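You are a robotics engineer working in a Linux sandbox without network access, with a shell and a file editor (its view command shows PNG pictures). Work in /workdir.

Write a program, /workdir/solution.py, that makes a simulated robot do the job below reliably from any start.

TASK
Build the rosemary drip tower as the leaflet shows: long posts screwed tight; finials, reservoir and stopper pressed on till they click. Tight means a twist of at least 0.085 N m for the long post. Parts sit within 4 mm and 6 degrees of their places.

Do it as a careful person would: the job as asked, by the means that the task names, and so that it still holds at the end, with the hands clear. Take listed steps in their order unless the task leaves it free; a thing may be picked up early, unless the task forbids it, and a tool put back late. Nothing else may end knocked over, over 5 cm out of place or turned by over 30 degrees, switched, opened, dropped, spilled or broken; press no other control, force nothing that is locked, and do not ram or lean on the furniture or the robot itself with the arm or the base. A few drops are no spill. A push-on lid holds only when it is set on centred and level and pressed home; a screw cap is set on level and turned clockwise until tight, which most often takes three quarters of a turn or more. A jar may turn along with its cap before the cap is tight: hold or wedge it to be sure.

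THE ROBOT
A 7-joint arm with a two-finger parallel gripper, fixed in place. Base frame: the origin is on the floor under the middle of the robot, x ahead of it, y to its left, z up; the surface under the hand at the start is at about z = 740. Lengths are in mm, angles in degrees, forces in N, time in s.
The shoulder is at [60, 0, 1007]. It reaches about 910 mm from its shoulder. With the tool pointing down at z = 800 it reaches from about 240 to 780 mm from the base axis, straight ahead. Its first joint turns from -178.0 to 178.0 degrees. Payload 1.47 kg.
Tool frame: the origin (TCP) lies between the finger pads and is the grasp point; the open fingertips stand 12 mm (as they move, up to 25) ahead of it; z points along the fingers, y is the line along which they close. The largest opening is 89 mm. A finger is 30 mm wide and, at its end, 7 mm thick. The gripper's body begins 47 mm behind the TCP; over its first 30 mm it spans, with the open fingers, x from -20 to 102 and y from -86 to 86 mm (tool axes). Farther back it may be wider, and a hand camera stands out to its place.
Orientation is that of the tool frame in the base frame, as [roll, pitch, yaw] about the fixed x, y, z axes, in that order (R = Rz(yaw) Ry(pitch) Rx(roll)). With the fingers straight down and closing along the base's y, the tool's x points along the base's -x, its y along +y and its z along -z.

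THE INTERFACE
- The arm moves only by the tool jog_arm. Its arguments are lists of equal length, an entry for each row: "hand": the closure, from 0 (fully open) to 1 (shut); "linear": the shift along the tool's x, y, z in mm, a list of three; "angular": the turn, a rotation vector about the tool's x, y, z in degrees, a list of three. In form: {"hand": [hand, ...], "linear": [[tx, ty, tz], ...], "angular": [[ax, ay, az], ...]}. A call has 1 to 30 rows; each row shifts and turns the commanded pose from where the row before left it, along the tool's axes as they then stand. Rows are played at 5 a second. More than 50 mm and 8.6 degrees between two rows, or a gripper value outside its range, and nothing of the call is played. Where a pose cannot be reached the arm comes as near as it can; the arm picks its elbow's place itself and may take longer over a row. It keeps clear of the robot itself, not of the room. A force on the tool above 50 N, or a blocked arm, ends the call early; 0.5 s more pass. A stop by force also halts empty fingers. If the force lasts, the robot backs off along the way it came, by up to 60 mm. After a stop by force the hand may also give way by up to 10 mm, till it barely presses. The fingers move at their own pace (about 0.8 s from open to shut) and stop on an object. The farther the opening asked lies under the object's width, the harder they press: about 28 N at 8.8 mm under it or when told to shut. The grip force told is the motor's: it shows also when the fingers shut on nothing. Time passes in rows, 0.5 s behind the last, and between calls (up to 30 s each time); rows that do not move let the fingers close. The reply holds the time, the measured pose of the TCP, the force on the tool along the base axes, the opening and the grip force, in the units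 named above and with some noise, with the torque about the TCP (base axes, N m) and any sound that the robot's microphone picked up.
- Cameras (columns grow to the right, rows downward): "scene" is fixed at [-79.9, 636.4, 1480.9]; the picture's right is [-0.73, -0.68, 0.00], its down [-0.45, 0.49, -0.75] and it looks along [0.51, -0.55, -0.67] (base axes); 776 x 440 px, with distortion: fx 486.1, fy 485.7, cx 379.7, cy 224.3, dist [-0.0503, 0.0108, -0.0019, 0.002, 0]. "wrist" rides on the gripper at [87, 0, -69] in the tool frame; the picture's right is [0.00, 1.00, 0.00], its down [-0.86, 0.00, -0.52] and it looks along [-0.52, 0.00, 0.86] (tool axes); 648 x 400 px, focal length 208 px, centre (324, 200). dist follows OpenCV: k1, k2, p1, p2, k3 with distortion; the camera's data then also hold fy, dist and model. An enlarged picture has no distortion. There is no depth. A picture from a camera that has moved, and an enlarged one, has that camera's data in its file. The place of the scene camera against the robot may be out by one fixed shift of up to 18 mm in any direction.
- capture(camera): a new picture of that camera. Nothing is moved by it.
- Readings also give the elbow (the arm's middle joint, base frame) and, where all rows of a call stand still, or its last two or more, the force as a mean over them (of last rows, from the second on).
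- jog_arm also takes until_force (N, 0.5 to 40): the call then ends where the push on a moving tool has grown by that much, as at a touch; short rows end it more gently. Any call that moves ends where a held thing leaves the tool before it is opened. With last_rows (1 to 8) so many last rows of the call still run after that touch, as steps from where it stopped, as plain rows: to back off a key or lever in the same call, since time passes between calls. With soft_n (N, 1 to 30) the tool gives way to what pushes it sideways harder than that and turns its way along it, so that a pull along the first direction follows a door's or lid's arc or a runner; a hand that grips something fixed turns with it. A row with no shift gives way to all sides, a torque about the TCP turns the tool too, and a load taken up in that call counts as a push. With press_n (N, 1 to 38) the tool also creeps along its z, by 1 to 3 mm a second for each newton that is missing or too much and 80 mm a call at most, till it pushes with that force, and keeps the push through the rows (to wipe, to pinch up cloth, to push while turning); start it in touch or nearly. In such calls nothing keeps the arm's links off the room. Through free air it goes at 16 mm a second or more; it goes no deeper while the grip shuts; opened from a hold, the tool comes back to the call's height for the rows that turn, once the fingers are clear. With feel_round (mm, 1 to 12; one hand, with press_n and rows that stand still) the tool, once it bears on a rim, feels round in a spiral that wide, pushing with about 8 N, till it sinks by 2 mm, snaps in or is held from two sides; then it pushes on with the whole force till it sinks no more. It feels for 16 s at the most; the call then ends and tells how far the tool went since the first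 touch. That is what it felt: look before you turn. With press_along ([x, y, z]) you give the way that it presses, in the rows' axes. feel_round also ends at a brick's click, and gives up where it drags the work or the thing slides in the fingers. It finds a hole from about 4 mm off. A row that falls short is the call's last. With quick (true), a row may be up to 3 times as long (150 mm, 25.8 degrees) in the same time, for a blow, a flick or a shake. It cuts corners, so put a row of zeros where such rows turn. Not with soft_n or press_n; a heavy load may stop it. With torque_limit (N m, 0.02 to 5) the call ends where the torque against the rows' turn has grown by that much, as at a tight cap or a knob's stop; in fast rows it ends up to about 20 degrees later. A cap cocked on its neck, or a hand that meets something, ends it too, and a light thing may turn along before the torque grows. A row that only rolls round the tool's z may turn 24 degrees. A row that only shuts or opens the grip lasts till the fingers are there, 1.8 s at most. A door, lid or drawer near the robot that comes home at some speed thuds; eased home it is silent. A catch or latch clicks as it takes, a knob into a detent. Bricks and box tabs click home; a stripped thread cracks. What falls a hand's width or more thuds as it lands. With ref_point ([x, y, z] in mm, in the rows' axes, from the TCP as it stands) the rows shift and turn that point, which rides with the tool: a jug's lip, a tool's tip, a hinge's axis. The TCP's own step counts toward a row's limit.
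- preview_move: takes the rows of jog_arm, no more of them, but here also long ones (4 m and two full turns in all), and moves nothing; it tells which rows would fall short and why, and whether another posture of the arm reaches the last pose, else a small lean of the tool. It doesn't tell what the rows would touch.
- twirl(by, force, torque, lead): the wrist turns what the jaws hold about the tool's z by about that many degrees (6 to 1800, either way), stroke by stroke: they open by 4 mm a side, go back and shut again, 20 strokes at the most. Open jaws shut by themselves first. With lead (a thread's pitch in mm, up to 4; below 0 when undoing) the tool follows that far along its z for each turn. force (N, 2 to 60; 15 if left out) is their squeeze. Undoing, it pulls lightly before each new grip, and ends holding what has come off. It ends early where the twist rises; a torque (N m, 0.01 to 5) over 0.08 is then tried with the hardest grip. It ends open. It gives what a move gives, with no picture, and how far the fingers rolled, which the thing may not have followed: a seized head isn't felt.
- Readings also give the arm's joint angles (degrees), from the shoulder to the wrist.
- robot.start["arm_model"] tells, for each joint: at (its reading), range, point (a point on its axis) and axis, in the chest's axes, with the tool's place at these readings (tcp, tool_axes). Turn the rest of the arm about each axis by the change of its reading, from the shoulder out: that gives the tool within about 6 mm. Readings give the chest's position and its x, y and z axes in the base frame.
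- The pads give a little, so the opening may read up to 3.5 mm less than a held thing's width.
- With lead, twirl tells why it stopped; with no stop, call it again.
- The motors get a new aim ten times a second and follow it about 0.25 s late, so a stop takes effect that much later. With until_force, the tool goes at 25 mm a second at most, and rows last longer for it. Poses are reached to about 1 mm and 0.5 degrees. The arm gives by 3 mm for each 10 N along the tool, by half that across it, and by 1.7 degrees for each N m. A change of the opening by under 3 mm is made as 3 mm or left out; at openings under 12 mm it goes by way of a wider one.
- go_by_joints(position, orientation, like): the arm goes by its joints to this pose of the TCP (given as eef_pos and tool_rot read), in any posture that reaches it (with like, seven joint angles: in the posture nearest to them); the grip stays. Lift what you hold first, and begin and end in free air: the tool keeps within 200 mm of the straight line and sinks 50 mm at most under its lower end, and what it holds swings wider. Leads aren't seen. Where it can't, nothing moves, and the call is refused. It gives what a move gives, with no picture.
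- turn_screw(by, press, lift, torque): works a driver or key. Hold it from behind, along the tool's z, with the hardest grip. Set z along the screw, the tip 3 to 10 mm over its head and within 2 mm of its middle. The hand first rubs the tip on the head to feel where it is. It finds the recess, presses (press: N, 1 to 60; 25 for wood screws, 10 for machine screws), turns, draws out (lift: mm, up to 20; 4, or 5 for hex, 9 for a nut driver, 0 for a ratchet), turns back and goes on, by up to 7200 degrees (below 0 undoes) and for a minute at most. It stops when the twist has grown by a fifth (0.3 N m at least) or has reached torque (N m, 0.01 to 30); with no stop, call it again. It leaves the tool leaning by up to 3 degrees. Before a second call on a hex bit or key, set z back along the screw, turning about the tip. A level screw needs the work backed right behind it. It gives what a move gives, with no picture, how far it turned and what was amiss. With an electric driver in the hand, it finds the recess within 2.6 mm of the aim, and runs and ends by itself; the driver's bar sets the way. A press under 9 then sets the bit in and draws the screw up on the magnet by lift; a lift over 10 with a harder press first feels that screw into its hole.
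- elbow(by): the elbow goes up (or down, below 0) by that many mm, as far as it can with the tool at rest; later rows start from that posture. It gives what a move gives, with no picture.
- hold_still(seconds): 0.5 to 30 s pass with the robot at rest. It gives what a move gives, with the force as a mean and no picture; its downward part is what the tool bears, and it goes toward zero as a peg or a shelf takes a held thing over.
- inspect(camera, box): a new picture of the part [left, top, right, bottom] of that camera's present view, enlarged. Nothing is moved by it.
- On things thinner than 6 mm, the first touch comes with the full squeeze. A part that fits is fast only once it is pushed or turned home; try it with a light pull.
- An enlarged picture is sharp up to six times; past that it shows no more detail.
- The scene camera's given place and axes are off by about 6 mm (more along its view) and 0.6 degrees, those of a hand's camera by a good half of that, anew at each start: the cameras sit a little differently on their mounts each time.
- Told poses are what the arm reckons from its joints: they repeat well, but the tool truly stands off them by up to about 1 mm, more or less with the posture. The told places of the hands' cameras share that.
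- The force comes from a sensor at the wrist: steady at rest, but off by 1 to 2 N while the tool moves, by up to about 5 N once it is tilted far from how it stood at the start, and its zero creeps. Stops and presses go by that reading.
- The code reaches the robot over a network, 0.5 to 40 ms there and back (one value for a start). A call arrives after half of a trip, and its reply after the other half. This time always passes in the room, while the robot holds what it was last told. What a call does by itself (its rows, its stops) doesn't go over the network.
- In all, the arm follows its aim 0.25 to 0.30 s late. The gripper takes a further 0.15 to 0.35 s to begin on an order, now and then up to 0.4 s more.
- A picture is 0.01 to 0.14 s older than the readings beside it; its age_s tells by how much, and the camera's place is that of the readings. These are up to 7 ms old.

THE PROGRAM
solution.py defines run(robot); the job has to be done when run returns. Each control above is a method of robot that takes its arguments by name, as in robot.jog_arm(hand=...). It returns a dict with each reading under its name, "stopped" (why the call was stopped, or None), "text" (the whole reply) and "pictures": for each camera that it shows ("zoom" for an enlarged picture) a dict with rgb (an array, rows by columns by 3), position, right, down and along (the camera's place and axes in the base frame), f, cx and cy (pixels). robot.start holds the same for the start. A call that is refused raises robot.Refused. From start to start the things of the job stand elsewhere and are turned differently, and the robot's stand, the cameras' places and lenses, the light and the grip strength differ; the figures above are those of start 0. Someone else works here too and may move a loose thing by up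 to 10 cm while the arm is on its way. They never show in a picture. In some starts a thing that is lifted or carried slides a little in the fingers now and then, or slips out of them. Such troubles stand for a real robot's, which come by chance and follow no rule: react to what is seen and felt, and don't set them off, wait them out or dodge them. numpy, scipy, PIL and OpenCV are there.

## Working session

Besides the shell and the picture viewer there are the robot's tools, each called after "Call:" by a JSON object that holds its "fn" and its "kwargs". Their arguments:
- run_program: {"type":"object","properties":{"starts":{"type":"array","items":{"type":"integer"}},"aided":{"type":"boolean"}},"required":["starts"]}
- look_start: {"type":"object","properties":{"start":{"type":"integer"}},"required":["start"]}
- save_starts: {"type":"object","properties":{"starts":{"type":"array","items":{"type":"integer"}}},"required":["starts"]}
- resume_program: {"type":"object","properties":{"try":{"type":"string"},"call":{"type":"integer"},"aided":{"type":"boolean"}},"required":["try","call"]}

Start 0 reads:
clock: 0.0
eef_pos: [397.4, 254.3, 1078.4]
tool_rot: [180.0, 0.0, 180.0]
force: [0.0, 0.0, 0.0]
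torque: [0.0, 0.0, 0.0]
grip_width: 88.8
grasp_force: 0.1
joint angles: [38.6, -11.0, -1.4, 110.3, -0.3, 80.6, -142.7]
elbow: [57.9, -3.9, 1305.1]
chest position: [-0.0, 0.1, 1007.0]
chest axes: [[1.0, -0.0002, 0.0], [0.0002, 1.0, 0.0], [0.0, 0.0, 1.0]]
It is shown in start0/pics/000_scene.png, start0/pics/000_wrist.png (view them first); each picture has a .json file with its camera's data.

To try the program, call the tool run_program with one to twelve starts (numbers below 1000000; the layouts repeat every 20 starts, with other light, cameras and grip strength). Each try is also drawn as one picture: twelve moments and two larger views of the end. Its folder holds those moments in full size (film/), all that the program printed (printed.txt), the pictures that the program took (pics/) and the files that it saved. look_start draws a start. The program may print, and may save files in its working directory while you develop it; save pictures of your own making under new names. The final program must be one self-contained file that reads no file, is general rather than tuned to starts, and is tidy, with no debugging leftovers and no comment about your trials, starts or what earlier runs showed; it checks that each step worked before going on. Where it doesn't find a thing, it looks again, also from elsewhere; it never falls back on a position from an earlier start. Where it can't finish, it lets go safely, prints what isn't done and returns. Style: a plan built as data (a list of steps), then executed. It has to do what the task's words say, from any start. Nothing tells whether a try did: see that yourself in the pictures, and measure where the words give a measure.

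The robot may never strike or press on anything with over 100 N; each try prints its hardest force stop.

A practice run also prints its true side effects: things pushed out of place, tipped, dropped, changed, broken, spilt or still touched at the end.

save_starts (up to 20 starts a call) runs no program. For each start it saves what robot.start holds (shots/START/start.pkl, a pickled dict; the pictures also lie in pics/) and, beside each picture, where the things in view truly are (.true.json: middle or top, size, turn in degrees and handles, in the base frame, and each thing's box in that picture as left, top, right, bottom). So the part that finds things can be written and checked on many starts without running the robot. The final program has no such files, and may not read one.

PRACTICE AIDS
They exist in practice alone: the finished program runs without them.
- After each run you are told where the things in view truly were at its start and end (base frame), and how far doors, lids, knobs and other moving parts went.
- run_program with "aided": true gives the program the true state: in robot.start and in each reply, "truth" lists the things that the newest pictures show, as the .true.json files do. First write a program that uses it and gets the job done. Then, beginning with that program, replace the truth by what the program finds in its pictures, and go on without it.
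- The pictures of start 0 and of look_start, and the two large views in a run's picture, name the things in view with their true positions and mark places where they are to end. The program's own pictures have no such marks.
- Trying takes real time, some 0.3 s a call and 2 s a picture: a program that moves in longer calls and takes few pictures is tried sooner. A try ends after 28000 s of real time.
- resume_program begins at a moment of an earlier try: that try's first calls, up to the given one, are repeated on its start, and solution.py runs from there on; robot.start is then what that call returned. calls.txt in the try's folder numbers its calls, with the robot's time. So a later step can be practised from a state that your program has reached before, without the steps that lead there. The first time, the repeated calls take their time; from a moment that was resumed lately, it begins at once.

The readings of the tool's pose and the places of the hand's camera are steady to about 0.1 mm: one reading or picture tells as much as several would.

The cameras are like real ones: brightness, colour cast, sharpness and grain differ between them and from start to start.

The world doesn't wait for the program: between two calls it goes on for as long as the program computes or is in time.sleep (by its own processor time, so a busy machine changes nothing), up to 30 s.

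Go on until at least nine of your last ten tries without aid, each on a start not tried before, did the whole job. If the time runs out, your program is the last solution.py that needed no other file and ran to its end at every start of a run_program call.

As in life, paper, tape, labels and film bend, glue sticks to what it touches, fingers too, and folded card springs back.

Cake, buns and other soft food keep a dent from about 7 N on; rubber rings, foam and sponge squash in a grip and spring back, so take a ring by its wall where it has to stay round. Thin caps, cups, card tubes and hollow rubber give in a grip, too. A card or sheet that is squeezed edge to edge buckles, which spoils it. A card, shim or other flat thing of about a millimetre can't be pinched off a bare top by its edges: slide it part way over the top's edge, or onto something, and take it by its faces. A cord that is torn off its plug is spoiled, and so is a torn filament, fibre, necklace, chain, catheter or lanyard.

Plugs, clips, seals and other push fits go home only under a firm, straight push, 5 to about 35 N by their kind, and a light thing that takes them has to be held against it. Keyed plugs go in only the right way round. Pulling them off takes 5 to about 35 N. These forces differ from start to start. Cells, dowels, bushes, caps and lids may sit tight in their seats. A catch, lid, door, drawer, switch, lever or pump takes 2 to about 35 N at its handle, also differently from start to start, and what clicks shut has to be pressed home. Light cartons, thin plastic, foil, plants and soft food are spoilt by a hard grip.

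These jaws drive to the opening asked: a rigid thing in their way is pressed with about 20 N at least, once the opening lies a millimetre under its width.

```bash
cd /workdir; ls -laR . | head -50; cat start0/pics/*.json; nproc; free -g; python3 -V
```

```text
.:
total 16
drwxr-xr-x  4 agent agent 4096 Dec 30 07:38 .
drwxr-xr-x 22 root  root  4096 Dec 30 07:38 ..
drwxr-xr-x  2 agent agent 4096 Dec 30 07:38 pics
drwxr-xr-x  3 agent agent 4096 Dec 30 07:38 start0

./pics:
total 8
drwxr-xr-x 2 agent agent 4096 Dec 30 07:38 .
drwxr-xr-x 4 agent agent 4096 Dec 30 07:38 ..

./start0:
total 12
drwxr-xr-x 3 agent agent 4096 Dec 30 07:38 .
drwxr-xr-x 4 agent agent 4096 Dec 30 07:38 ..
drwxr-xr-x 2 agent agent 4096 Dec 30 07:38 pics

./start0/pics:
total 980
drwxr-xr-x 2 agent agent   4096 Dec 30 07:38 .
drwxr-xr-x 3 agent agent   4096 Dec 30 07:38 ..
-rw-r--r-- 1 agent agent    274 Jan  1  1970 000_scene.json
-rw-r--r-- 1 agent agent 563351 Jan  1  1970 000_scene.png
-rw-r--r-- 1 agent agent    192 Jan  1  1970 000_wrist.json
-rw-r--r-- 1 agent agent 420667 Jan  1  1970 000_wrist.png
{"position": [-79.9, 636.4, 1480.9], "right": [-0.732, -0.6813, 0.0], "down": [-0.4535, 0.4872, -0.7464], "along": [0.5085, -0.5463, -0.6655], "f": 486.1, "cx": 379.7, "cy": 224.3, "fy": 485.7, "dist": [-0.0503, 0.0108, -0.0019, 0.002, 0], "model": "radial", "age_s": 0.087}{"position": [310.1, 254.5, 1147.7], "right": [0.0007, 1.0, 0.0002], "down": [0.856, -0.0007, 0.5171], "along": [0.5171, -0.0002, -0.856], "f": 208.4, "cx": 324.0, "cy": 200.0, "age_s": 0.037}2
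               total        used        free      shared  buff/cache   available
Mem:               3           0           3           0           0           3
Swap:              0           0           0
Python 3.13.15
```

View /workdir/start0/pics/000_scene.png

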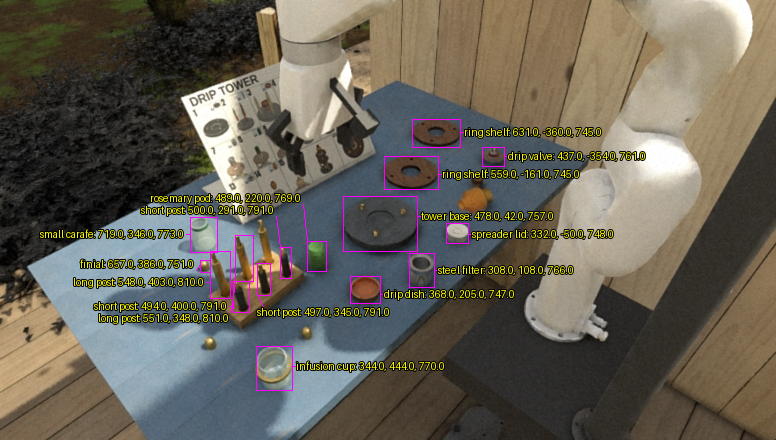

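View /workdir/start0/pics/000_wrist.png

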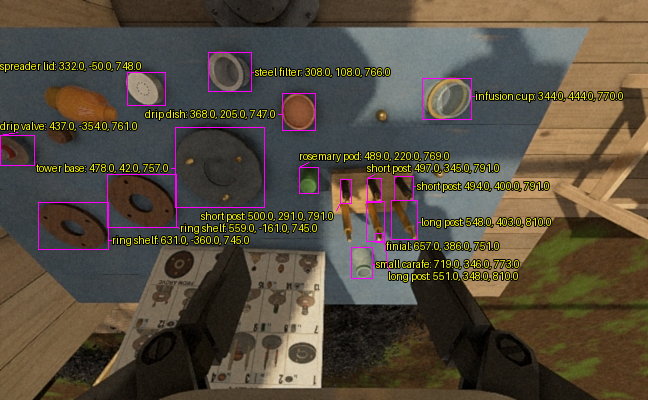

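Call:
{"fn": "save_starts", "kwargs": {"starts": [0,1,2,3,4,5,6,7,8,9,10,11,12,13,14,15,16,17,18,19]}}

```text
shots/0: start.pkl, pics/000_scene.true.json, pics/000_wrist.true.json
shots/1: start.pkl, pics/000_scene.true.json, pics/000_wrist.true.json
shots/2: start.pkl, pics/000_scene.true.json, pics/000_wrist.true.json
shots/3: start.pkl, pics/000_scene.true.json, pics/000_wrist.true.json
shots/4: start.pkl, pics/000_scene.true.json, pics/000_wrist.true.json
shots/5: start.pkl, pics/000_scene.true.json, pics/000_wrist.true.json
shots/6: start.pkl, pics/000_scene.true.json, pics/000_wrist.true.json
shots/7: start.pkl, pics/000_scene.true.json, pics/000_wrist.true.json
shots/8: start.pkl, pics/000_scene.true.json, pics/000_wrist.true.json
shots/9: start.pkl, pics/000_scene.true.json, pics/000_wrist.true.json
shots/10: start.pkl, pics/000_scene.true.json, pics/000_wrist.true.json
shots/11: start.pkl, pics/000_scene.true.json, pics/000_wrist.true.json
shots/12: start.pkl, pics/000_scene.true.json, pics/000_wrist.true.json
shots/13: start.pkl, pics/000_scene.true.json, pics/000_wrist.true.json
shots/14: start.pkl, pics/000_scene.true.json, pics/000_wrist.true.json
shots/15: start.pkl, pics/000_scene.true.json, pics/000_wrist.true.json
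shots/16: start.pkl, pics/000_scene.true.json, pics/000_wrist.true.json
shots/17: start.pkl, pics/000_scene.true.json, pics/000_wrist.true.json
shots/18: start.pkl, pics/000_scene.true.json, pics/000_wrist.true.json
shots/19: start.pkl, pics/000_scene.true.json, pics/000_wrist.true.json
```

Call:
{"fn": "look_start", "kwargs": {"start": 1}}

```text
clock: 0.0
eef_pos: [139.4, 384.4, 1081.1]
tool_rot: [180.0, 0.0, 180.0]
force: [0.0, 0.0, 0.0]
torque: [0.0, 0.0, 0.0]
grip_width: 88.7
grasp_force: 0.0
joint angles: [77.7, -16.7, 0.5, 115.4, 0.1, 81.3, -101.8]
elbow: [52.2, -32.9, 1303.0]
chest position: [-0.0, 0.2, 1007.2]
chest axes: [[1.0, 0.0004, 0.0], [-0.0004, 1.0, 0.0], [0.0, 0.0, 1.0]]
pictures: runs/002_start1/pics/000_scene.png, runs/002_start1/pics/000_wrist.png
```

```bash
cd /workdir; cat shots/0/pics/000_scene.true.json; echo; python3 -c "
import pickle
d=pickle.load(open('shots/0/start.pkl','rb'))
for k,v in d.items():
    if k=='pictures':
        for c,p in v.items(): print(c,{a:(b if a!='rgb' else b.shape) for a,b in p.items()})
    else: print(k,v)
"
```

```text
{"time_s": 0.0, "things": [{"name": "tower base", "centre": [478.0, 42.0, 757.0], "size": [166.0, 166.0, 35.0], "yaw": -88.0, "tilt": 0, "foot_top_z": [740.0, 775.0], "box": [343, 196, 417, 251]}, {"name": "short post", "centre": [494.0, 400.0, 791.0], "size": [16.0, 16.0, 90.0], "yaw": -87.0, "tilt": 0, "foot_top_z": [746.0, 836.0], "box": [233, 281, 249, 312]}, {"name": "short post", "centre": [497.0, 345.0, 791.0], "size": [16.0, 16.0, 90.0], "yaw": -87.0, "tilt": 0, "foot_top_z": [746.0, 836.0], "box": [257, 263, 270, 295]}, {"name": "short post", "centre": [500.0, 291.0, 791.0], "size": [16.0, 16.0, 90.0], "yaw": -87.0, "tilt": 0, "foot_top_z": [746.0, 836.0], "box": [280, 247, 291, 278]},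 {"name": "ring shelf", "centre": [559.0, -161.0, 745.0], "size": [136.0, 136.0, 10.0], "yaw": -22.0, "tilt": 0, "foot_top_z": [740.0, 750.0], "box": [384, 156, 438, 189]}, {"name": "ring shelf", "centre": [631.0, -360.0, 745.0], "size": [136.0, 136.0, 10.0], "yaw": 144.0, "tilt": 0, "foot_top_z": [740.0, 750.0], "box": [412, 119, 460, 147]}, {"name": "drip dish", "centre": [368.0, 205.0, 747.0], "size": [59.0, 59.0, 15.0], "yaw": -61.0, "tilt": 0, "foot_top_z": [740.0, 755.0], "box": [350, 276, 380, 303]}, {"name": "small carafe", "centre": [719.0, 346.0, 773.0], "size": [50.0, 50.0, 66.0], "yaw": 22.0, "tilt": 0, "foot_top_z": [740.0, 806.0], "box": [190, 217, 217, 252]}, {"name": "infusion cup", "centre": [344.0, 444.0, 770.0], "size": [58.0, 58.0, 60.0], "yaw": -35.0, "tilt": 0, "foot_top_z": [740.0, 800.0], "box": [256, 346, 292, 390]}, {"name": "steel filter", "centre": [308.0, 108.0, 766.0], "size": [49.0, 49.0, 52.0], "yaw": -40.0, "tilt": 0, "foot_top_z": [740.0, 792.0], "box": [409, 253, 434, 287]}, {"name": "rosemary pod", "centre": [489.0, 220.0, 769.0], "size": [33.0, 33.0, 58.0], "yaw": 42.0, "tilt": 0, "foot_top_z": [740.0, 798.0], "box": [307, 241, 326, 271]}, {"name": "spreader lid", "centre": [332.0, -50.0, 748.0], "size": [47.0, 47.0, 17.0], "yaw": -42.0, "tilt": 0, "foot_top_z": [740.0, 757.0], "box": [446, 223, 468, 243]}, {"name": "drip valve", "centre": [437.0, -354.0, 761.0], "size": [58.0, 58.0, 42.0], "yaw": -74.0, "tilt": 0, "foot_top_z": [740.0, 782.0], "box": [482, 147, 504, 166]}, {"name": "long post", "centre": [548.0, 403.0, 810.0], "size": [16.0, 16.0, 129.0], "yaw": -87.0, "tilt": 0, "foot_top_z": [746.0, 875.0], "box": [210, 251, 230, 298]}, {"name": "finial", "centre": [657.0, 386.0, 751.0], "size": [18.0, 18.0, 22.0], "yaw": 86.0, "tilt":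 0, "foot_top_z": [740.0, 761.0], "box": [200, 260, 210, 272]}, {"name": "long post", "centre": [551.0, 348.0, 810.0], "size": [16.0, 16.0, 129.0], "yaw": -87.0, "tilt": 0, "foot_top_z": [746.0, 875.0], "box": [235, 235, 253, 281]}]}
stopped None
text clock: 0.0
eef_pos: [397.4, 254.3, 1078.4]
tool_rot: [180.0, 0.0, 180.0]
force: [0.0, 0.0, 0.0]
torque: [0.0, 0.0, 0.0]
grip_width: 88.8
grasp_force: 0.1
joint angles: [38.6, -11.0, -1.4, 110.3, -0.3, 80.6, -142.7]
elbow: [57.9, -3.9, 1305.1]
chest position: [-0.0, 0.1, 1007.0]
chest axes: [[1.0, -0.0002, 0.0], [0.0002, 1.0, 0.0], [0.0, 0.0, 1.0]]
clock 0.0
eef_pos [397.4, 254.3, 1078.4]
tool_rot [180.0, 0.0, 180.0]
force [0.0, 0.0, 0.0]
torque [0.0, 0.0, 0.0]
grip_width 88.8
grasp_force 0.1
joint angles [38.6, -11.0, -1.4, 110.3, -0.3, 80.6, -142.7]
elbow [57.9, -3.9, 1305.1]
chest position [-0.0, 0.1, 1007.0]
chest axes [[1.0, -0.0002, 0.0], [0.0002, 1.0, 0.0], [0.0, 0.0, 1.0]]
scene {'position': array([ -79.9,  636.4, 1480.9]), 'right': array([-0.732 , -0.6813,  0.    ]), 'down': array([-0.4535,  0.4872, -0.7464]), 'along': array([ 0.5085, -0.5463, -0.6655]), 'f': 486.1, 'cx': 379.7, 'cy': 224.3, 'fy': 485.7, 'dist': array([-0.0503,  0.0108, -0.0019,  0.002 ,  0.    ]), 'model': 'radial', 'age_s': 0.087, 'rgb': (440, 776, 3)}
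wrist {'position': array([ 310.1,  254.5, 1147.7]), 'right': array([7.e-04, 1.e+00, 2.e-04]), 'down': array([ 8.560e-01, -7.000e-04,  5.171e-01]), 'along': array([ 5.171e-01, -2.000e-04, -8.560e-01]), 'f': 208.4, 'cx': 324.0, 'cy': 200.0, 'age_s': 0.037, 'rgb': (400, 648, 3)}
arm_model {'at': [38.63, -10.96, -1.42, 110.35, -0.3, 80.62, -142.7], 'range': [[-175.0, 175.0], [-116.0, 118.0], [-175.0, 175.0], [-3.0, 181.0], [-175.0, 175.0], [-95.0, 178.0], [-175.0, 175.0]], 'point': [[60.0, 0.0, 0.0], [60.0, 0.0, 0.0], [16.5, -34.8, 287.7], [57.6, -3.6, 297.6], [336.7, 208.4, 318.2], [336.7, 208.4, 318.2], [397.2, 254.4, 221.2]], 'axis': [[0.0, 0.0, 1.0], [-0.6243, 0.7812, 0.0], [-0.1485, -0.1187, 0.9818], [-0.605, 0.7962, 0.0047], [0.7851, 0.5975, -0.1632], [-0.6057, 0.7957, -0.0005], [0.0001, -0.0005, -1.0]], 'slides': [False, False, False, False, False, False, False], 'tcp': [397.2, 254.3, 71.4], 'tool_axes': [[-1.0, 0.0003, -0.0001], [0.0003, 1.0, -0.0005], [0.0001, -0.0005, -1.0]]}
```

View /workdir/runs/002_start1/pics/000_scene.png

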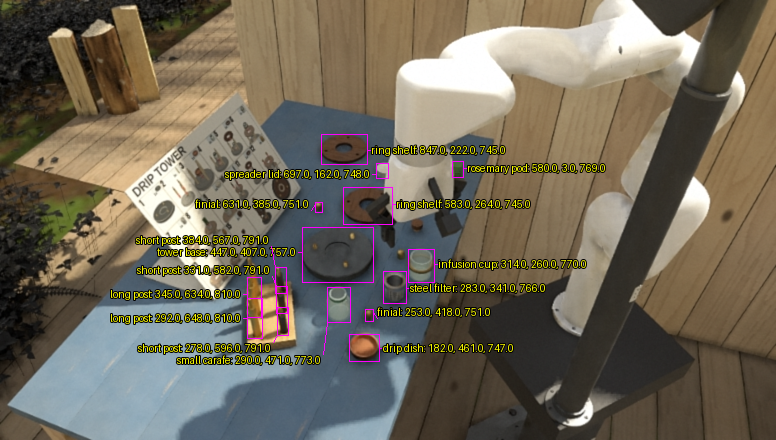

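```bash
cd /workdir; cat > solution.py <<'EOF'
import numpy as np
from PIL import Image
def run(robot):
    r=robot.inspect(camera="scene", box=[120,85,320,260])
    print(r['text']); 
    for k,p in r['pictures'].items(): print(k,{a:(b if a!='rgb' else b.shape) for a,b in p.items()})
    for b in [[120,150,220,260],[160,120,260,220],[200,85,300,200]]:
        r=robot.inspect(camera="scene", box=b)
        for k,p in r['pictures'].items(): print(k,{a:(b if a!='rgb' else b.shape) for a,b in p.items()})
    r=robot.capture(camera="wrist")
    print(r['text'])
    print(r.keys())
    r=robot.jog_arm(hand=[0],linear=[[0,0,0]],angular=[[0,0,0]])
    print(r['text']); print(r['pictures'].keys())
    for t in r['truth']: print(t)
    print(dir(robot))
EOF
python3 - <<'EOF'
import json,glob,numpy as np
from PIL import Image
ims=[Image.open(f'/workdir/shots/{i}/pics/000_scene.png') for i in range(20)]
for k in range(0,20,6):
    W=Image.new('RGB',(776*2,440*3))
    for j,im in enumerate(ims[k:k+6]): W.paste(im,((j%2)*776,(j//2)*440))
    W.save(f'/tmp/m{k}.png')
EOF
```

```text
(no output)
```

Call:
{"fn": "run_program", "kwargs": {"starts": [1], "aided": true}}

```text
start 1: the program ran to its end; ended at 1 s after 6 calls; force stops 0; side effects: none; picture: runs/003_start1/film.png
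truly, at the start (base frame, mm): tower base middle [447.0, 407.0, 757.0], turned -33.0 degrees; short post middle [278.0, 596.0, 791.0], turned -16.0 degrees; short post middle [331.0, 582.0, 791.0], turned -16.0 degrees; short post middle [384.0, 567.0, 791.0], turned -16.0 degrees; ring shelf middle [583.0, 264.0, 745.0], turned -36.0 degrees; ring shelf middle [847.0, 222.0, 745.0], turned -127.0 degrees; drip dish middle [182.0, 461.0, 747.0], turned -46.0 degrees; small carafe middle [290.0, 471.0, 773.0], turned -5.0 degrees; infusion cup middle [314.0, 260.0, 770.0], turned 136.0 degrees; steel filter middle [283.0, 341.0, 766.0], turned -134.0 degrees; rosemary pod middle [580.0, 3.0, 769.0], turned -144.0 degrees; spreader lid middle [697.0, 162.0, 748.0], turned 80.0 degrees; long post middle [292.0, 648.0, 810.0], turned -16.0 degrees; finial middle [631.0, 385.0, 751.0], turned -73.0 degrees; long post middle [345.0, 634.0, 810.0], turned -16.0 degrees; finial middle [253.0, 418.0, 751.0], turned 49.0 degrees
truly, at the end (base frame, mm): tower base middle [447.0, 407.0, 757.0], turned -33.0 degrees; short post middle [278.0, 596.0, 791.0], turned -16.0 degrees; short post middle [331.0, 582.0, 791.0], turned -16.0 degrees; short post middle [384.0, 567.0, 791.0], turned -16.0 degrees; ring shelf middle [583.0, 264.0, 745.0], turned -36.0 degrees; ring shelf middle [847.0, 222.0, 745.0], turned -127.0 degrees; drip dish middle [182.0, 461.0, 747.0], turned -46.0 degrees; small carafe middle [290.0, 471.0, 773.0], turned -5.0 degrees; infusion cup middle [314.0, 260.0, 770.0], turned 136.0 degrees; steel filter middle [283.0, 341.0, 766.0], turned -134.0 degrees; rosemary pod middle [580.0, 3.0, 769.0], turned -144.0 degrees; spreader lid middle [697.0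, 162.0, 748.0], turned 80.0 degrees; long post middle [292.0, 648.0, 810.0], turned -16.0 degrees; finial middle [631.0, 385.0, 751.0], turned -73.0 degrees; long post middle [345.0, 634.0, 810.0], turned -16.0 degrees; finial middle [253.0, 418.0, 751.0], turned 49.0 degrees
0, 791.0], 'size': [16.0, 16.0, 90.0], 'yaw': -16.0, 'tilt': 0, 'foot_top_z': [746.0, 836.0]}
{'name': 'short post', 'centre': [331.0, 582.0, 791.0], 'size': [16.0, 16.0, 90.0], 'yaw': -16.0, 'tilt': 0, 'foot_top_z': [746.0, 836.0]}
{'name': 'short post', 'centre': [384.0, 567.0, 791.0], 'size': [16.0, 16.0, 90.0], 'yaw': -16.0, 'tilt': 0, 'foot_top_z': [746.0, 836.0]}
{'name': 'ring shelf', 'centre': [583.0, 264.0, 745.0], 'size': [136.0, 136.0, 10.0], 'yaw': -36.0, 'tilt': 0, 'foot_top_z': [740.0, 750.0]}
{'name': 'ring shelf', 'centre': [847.0, 222.0, 745.0], 'size': [136.0, 136.0, 10.0], 'yaw': -127.0, 'tilt': 0, 'foot_top_z': [740.0, 750.0]}
{'name': 'drip dish', 'centre': [182.0, 461.0, 747.0], 'size': [59.0, 59.0, 15.0], 'yaw': -46.0, 'tilt': 0, 'foot_top_z': [740.0, 755.0]}
{'name': 'small carafe', 'centre': [290.0, 471.0, 773.0], 'size': [50.0, 50.0, 66.0], 'yaw': -5.0, 'tilt': 0, 'foot_top_z': [740.0, 806.0]}
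{'name': 'infusion cup', 'centre': [314.0, 260.0, 770.0], 'size': [58.0, 58.0, 60.0], 'yaw': 136.0, 'tilt': 0, 'foot_top_z': [740.0, 800.0]}
{'name': 'steel filter', 'centre': [283.0, 341.0, 766.0], 'size': [49.0, 49.0, 52.0], 'yaw': -134.0, 'tilt': 0, 'foot_top_z': [740.0, 792.0]}
{'name': 'rosemary pod', 'centre': [580.0, 3.0, 769.0], 'size': [33.0, 33.0, 58.0], 'yaw': -144.0, 'tilt': 0, 'foot_top_z': [740.0, 798.0]}
{'name': 'spreader lid', 'centre': [697.0, 162.0, 748.0], 'size': [47.0, 47.0, 17.0], 'yaw': 80.0, 'tilt': 0, 'foot_top_z': [740.0, 757.0]}
{'name': 'long post', 'centre': [292.0, 648.0, 810.0], 'size': [16.0, 16.0, 129.0], 'yaw': -16.0, 'tilt': 0, 'foot_top_z': [746.0, 875.0]}
{'name': 'finial', 'centre': [631.0, 385.0, 751.0], 'size': [18.0, 18.0, 22.0], 'yaw': -73.0, 'tilt': 0, 'foot_top_z': [740.0, 761.0]}
{'name': 'long post', 'centre': [345.0, 634.0, 810.0], 'size': [16.0, 16.0, 129.0], 'yaw': -16.0, 'tilt': 0, 'foot_top_z': [746.0, 875.0]}
{'name': 'finial', 'centre': [253.0, 418.0, 751.0], 'size': [18.0, 18.0, 22.0], 'yaw': 49.0, 'tilt': 0, 'foot_top_z': [740.0, 761.0]}
['Refused', '__class__', '__delattr__', '__dict__', '__dir__', '__doc__', '__eq__', '__firstlineno__', '__format__', '__ge__', '__getattr__', '__getattribute__', '__getstate__', '__gt__', '__hash__', '__init__', '__init_subclass__', '__le__', '__lt__', '__module__', '__ne__', '__new__', '__reduce__', '__reduce_ex__', '__repr__', '__setattr__', '__sizeof__', '__static_attributes__', '__str__', '__subclasshook__', '__weakref__', '_answer', '_n', 'start']
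```

```bash
cd /workdir; ls -R runs/003_start1; head -c 3500 runs/003_start1/printed.txt; cat runs/003_start1/calls.txt
```

```text
runs/003_start1:
calls.txt
film
film.png
pics
printed.txt
solution.py

runs/003_start1/film:
00_0s.png
01_0s.png
02_0s.png
03_0s.png
04_0s.png
05_0s.png
06_1s.png
07_1s.png
08_1s.png
09_1s.png
10_1s.png
11_1s.png

runs/003_start1/pics:
000_scene.json
000_scene.png
000_wrist.json
000_wrist.png
001_zoom.json
001_zoom.png
002_zoom.json
002_zoom.png
003_zoom.json
003_zoom.png
004_zoom.json
004_zoom.png
005_wrist.json
005_wrist.png
2.49 times; it has an f, cx and cy of its own
zoom {'position': array([-466.3,  741.7, 1719.6]), 'right': array([-0.4335, -0.9011,  0.    ]), 'down': array([-0.6122,  0.2945, -0.7338]), 'along': array([ 0.6613, -0.3181, -0.6793]), 'f': 1424.0, 'cx': 790.9, 'cy': 351.6, 'age_s': 0.109, 'rgb': (443, 776, 3)}
zoom {'position': array([-466.3,  741.7, 1719.6]), 'right': array([-0.4335, -0.9011,  0.    ]), 'down': array([-0.6122,  0.2945, -0.7338]), 'along': array([ 0.6613, -0.3181, -0.6793]), 'f': 2268.0, 'cx': 1229.1, 'cy': 297.7, 'age_s': 0.105, 'rgb': (443, 776, 3)}
zoom {'position': array([-466.3,  741.7, 1719.6]), 'right': array([-0.4335, -0.9011,  0.    ]), 'down': array([-0.6122,  0.2945, -0.7338]), 'along': array([ 0.6613, -0.3181, -0.6793]), 'f': 2500.9, 'cx': 1136.8, 'cy': 460.5, 'age_s': 0.102, 'rgb': (443, 776, 3)}
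zoom {'position': array([-466.3,  741.7, 1719.6]), 'right': array([-0.4335, -0.9011,  0.    ]), 'down': array([-0.6122,  0.2945, -0.7338]), 'along': array([ 0.6613, -0.3181, -0.6793]), 'f': 2177.4, 'cx': 885.6, 'cy': 535.0, 'age_s': 0.098, 'rgb': (443, 776, 3)}
taken
dict_keys(['stopped', 'text', 'taken', 'truth', 'pictures'])
clock: 0.9
eef_pos: [139.6, 384.4, 1081.1]
tool_rot: [180.0, 0.0, 180.0]
force: [-0.1, -0.1, 0.0]
mean force: [-0.01, 0.01, 0.0]
torque: [0.01, -0.02, 0.0]
grip_width: 88.7
grasp_force: 0.1
joint angles: [77.7, -16.7, 0.5, 115.3, 0.1, 81.3, -101.8]
elbow: [52.2, -32.9, 1303.0]
joints allow a turn about the tool's z of: [290.0, -80.0]
chest position: [-0.0, 0.2, 1007.2]
chest axes: [[1.0, 0.0, 0.0], [0.0, 1.0, 0.0], [0.0, 0.0, 1.0]]
dict_keys([])
{'name': 'tower base', 'centre': [447.0, 407.0, 757.0], 'size': [166.0, 166.0, 35.0], 'yaw': -33.0, 'tilt': 0, 'foot_top_z': [740.0, 775.0]}
{'name': 'short post', 'centre': [278.0, 596.0, 791.0], 'size': [16.0, 16.0, 90.0], 'yaw': -16.0, 'tilt': 0, 'foot_top_z': [746.0, 836.0]}
{'name': 'short post', 'centre': [331.0, 582.0, 791.0], 'size': [16.0, 16.0, 90.0], 'yaw': -16.0, 'tilt': 0, 'foot_top_z': [746.0, 836.0]}
{'name': 'short post', 'centre': [384.0, 567.0, 791.0], 'size': [16.0, 16.0, 90.0], 'yaw': -16.0, 'tilt': 0, 'foot_top_z': [746.0, 836.0]}
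{'name': 'ring shelf', 'centre': [583.0, 264.0, 745.0], 'size': [136.0, 136.0, 10.0], 'yaw': -36.0, 'tilt': 0, 'foot_top_z': [740.0, 750.0]}
{'name': 'ring shelf', 'centre': [847.0, 222.0, 745.0], 'size': [136.0, 136.0, 10.0], 'yaw': -127.0, 'tilt': 0, 'foot_top_z': [740.0, 750.0]}
{'name': 'drip dish', 'centre': [182.0, 461.0, 747.0], 'size': [59.0, 59.0, 15.0], 'yaw': -46.0, 'tilt': 0, 'foot_top_z': [740.0, 755.0]}
{'name': 'small carafe', 'centre': [290.0, 471.0, 773.0], 'size': [50.0, 50.0, 66.0], 'yaw': -5.0, 'tilt': 0, 'foot_top_z': [740.0, 806.0]}
{'name': 'infusion cup', 'centre': [314.0, 260.0, 770.0], 'size': [58.0, 58.0, 60.0], 'yaw': 136.0, 'tilt': 0, 'foot_top_z': [740.0, 800.0]}
{'name': 'steel filter', 'centre': [283.0, 341.0, 766.0], 'size': [49.0, 49.0, 52.0], 'yaw': -134.0, 'tilt': 0, 'foot_top_z': [740.0, 792.0]}
{'name': 'rosemary pod', 'centre': [580.0, 3.0, 769.0], 'size': [33.0, 33.0, 58.0], 'yaw': -144.0, 'tilt': 0, 'foot_top_z': [740.0, 798.0]}
{'name': 'spreader lid', 'centre': [697.0, 162.0, 748.0], 'size': [47.0, 47.0, 17.0], 'yaw': 80.0, 'tilt': 0, 'foot_top_z': [740.0, 757.0]}
{'name': 'long post', 'centre': [292.0, 648.0, 810.0], 'size': [16.0, 16.0, 129.0], 'yaw': -16.0, 'tilt': 0, 'foot_top_z': [746.0, 875.0]}
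{'name': 'finial', 'centre': [631.0, 385.0, 751.0], 'size': [18.0,1 0.0 s inspect
2 0.1 s inspect
3 0.1 s inspect
4 0.1 s inspect
5 0.1 s capture
6 0.9 s jog_arm
```

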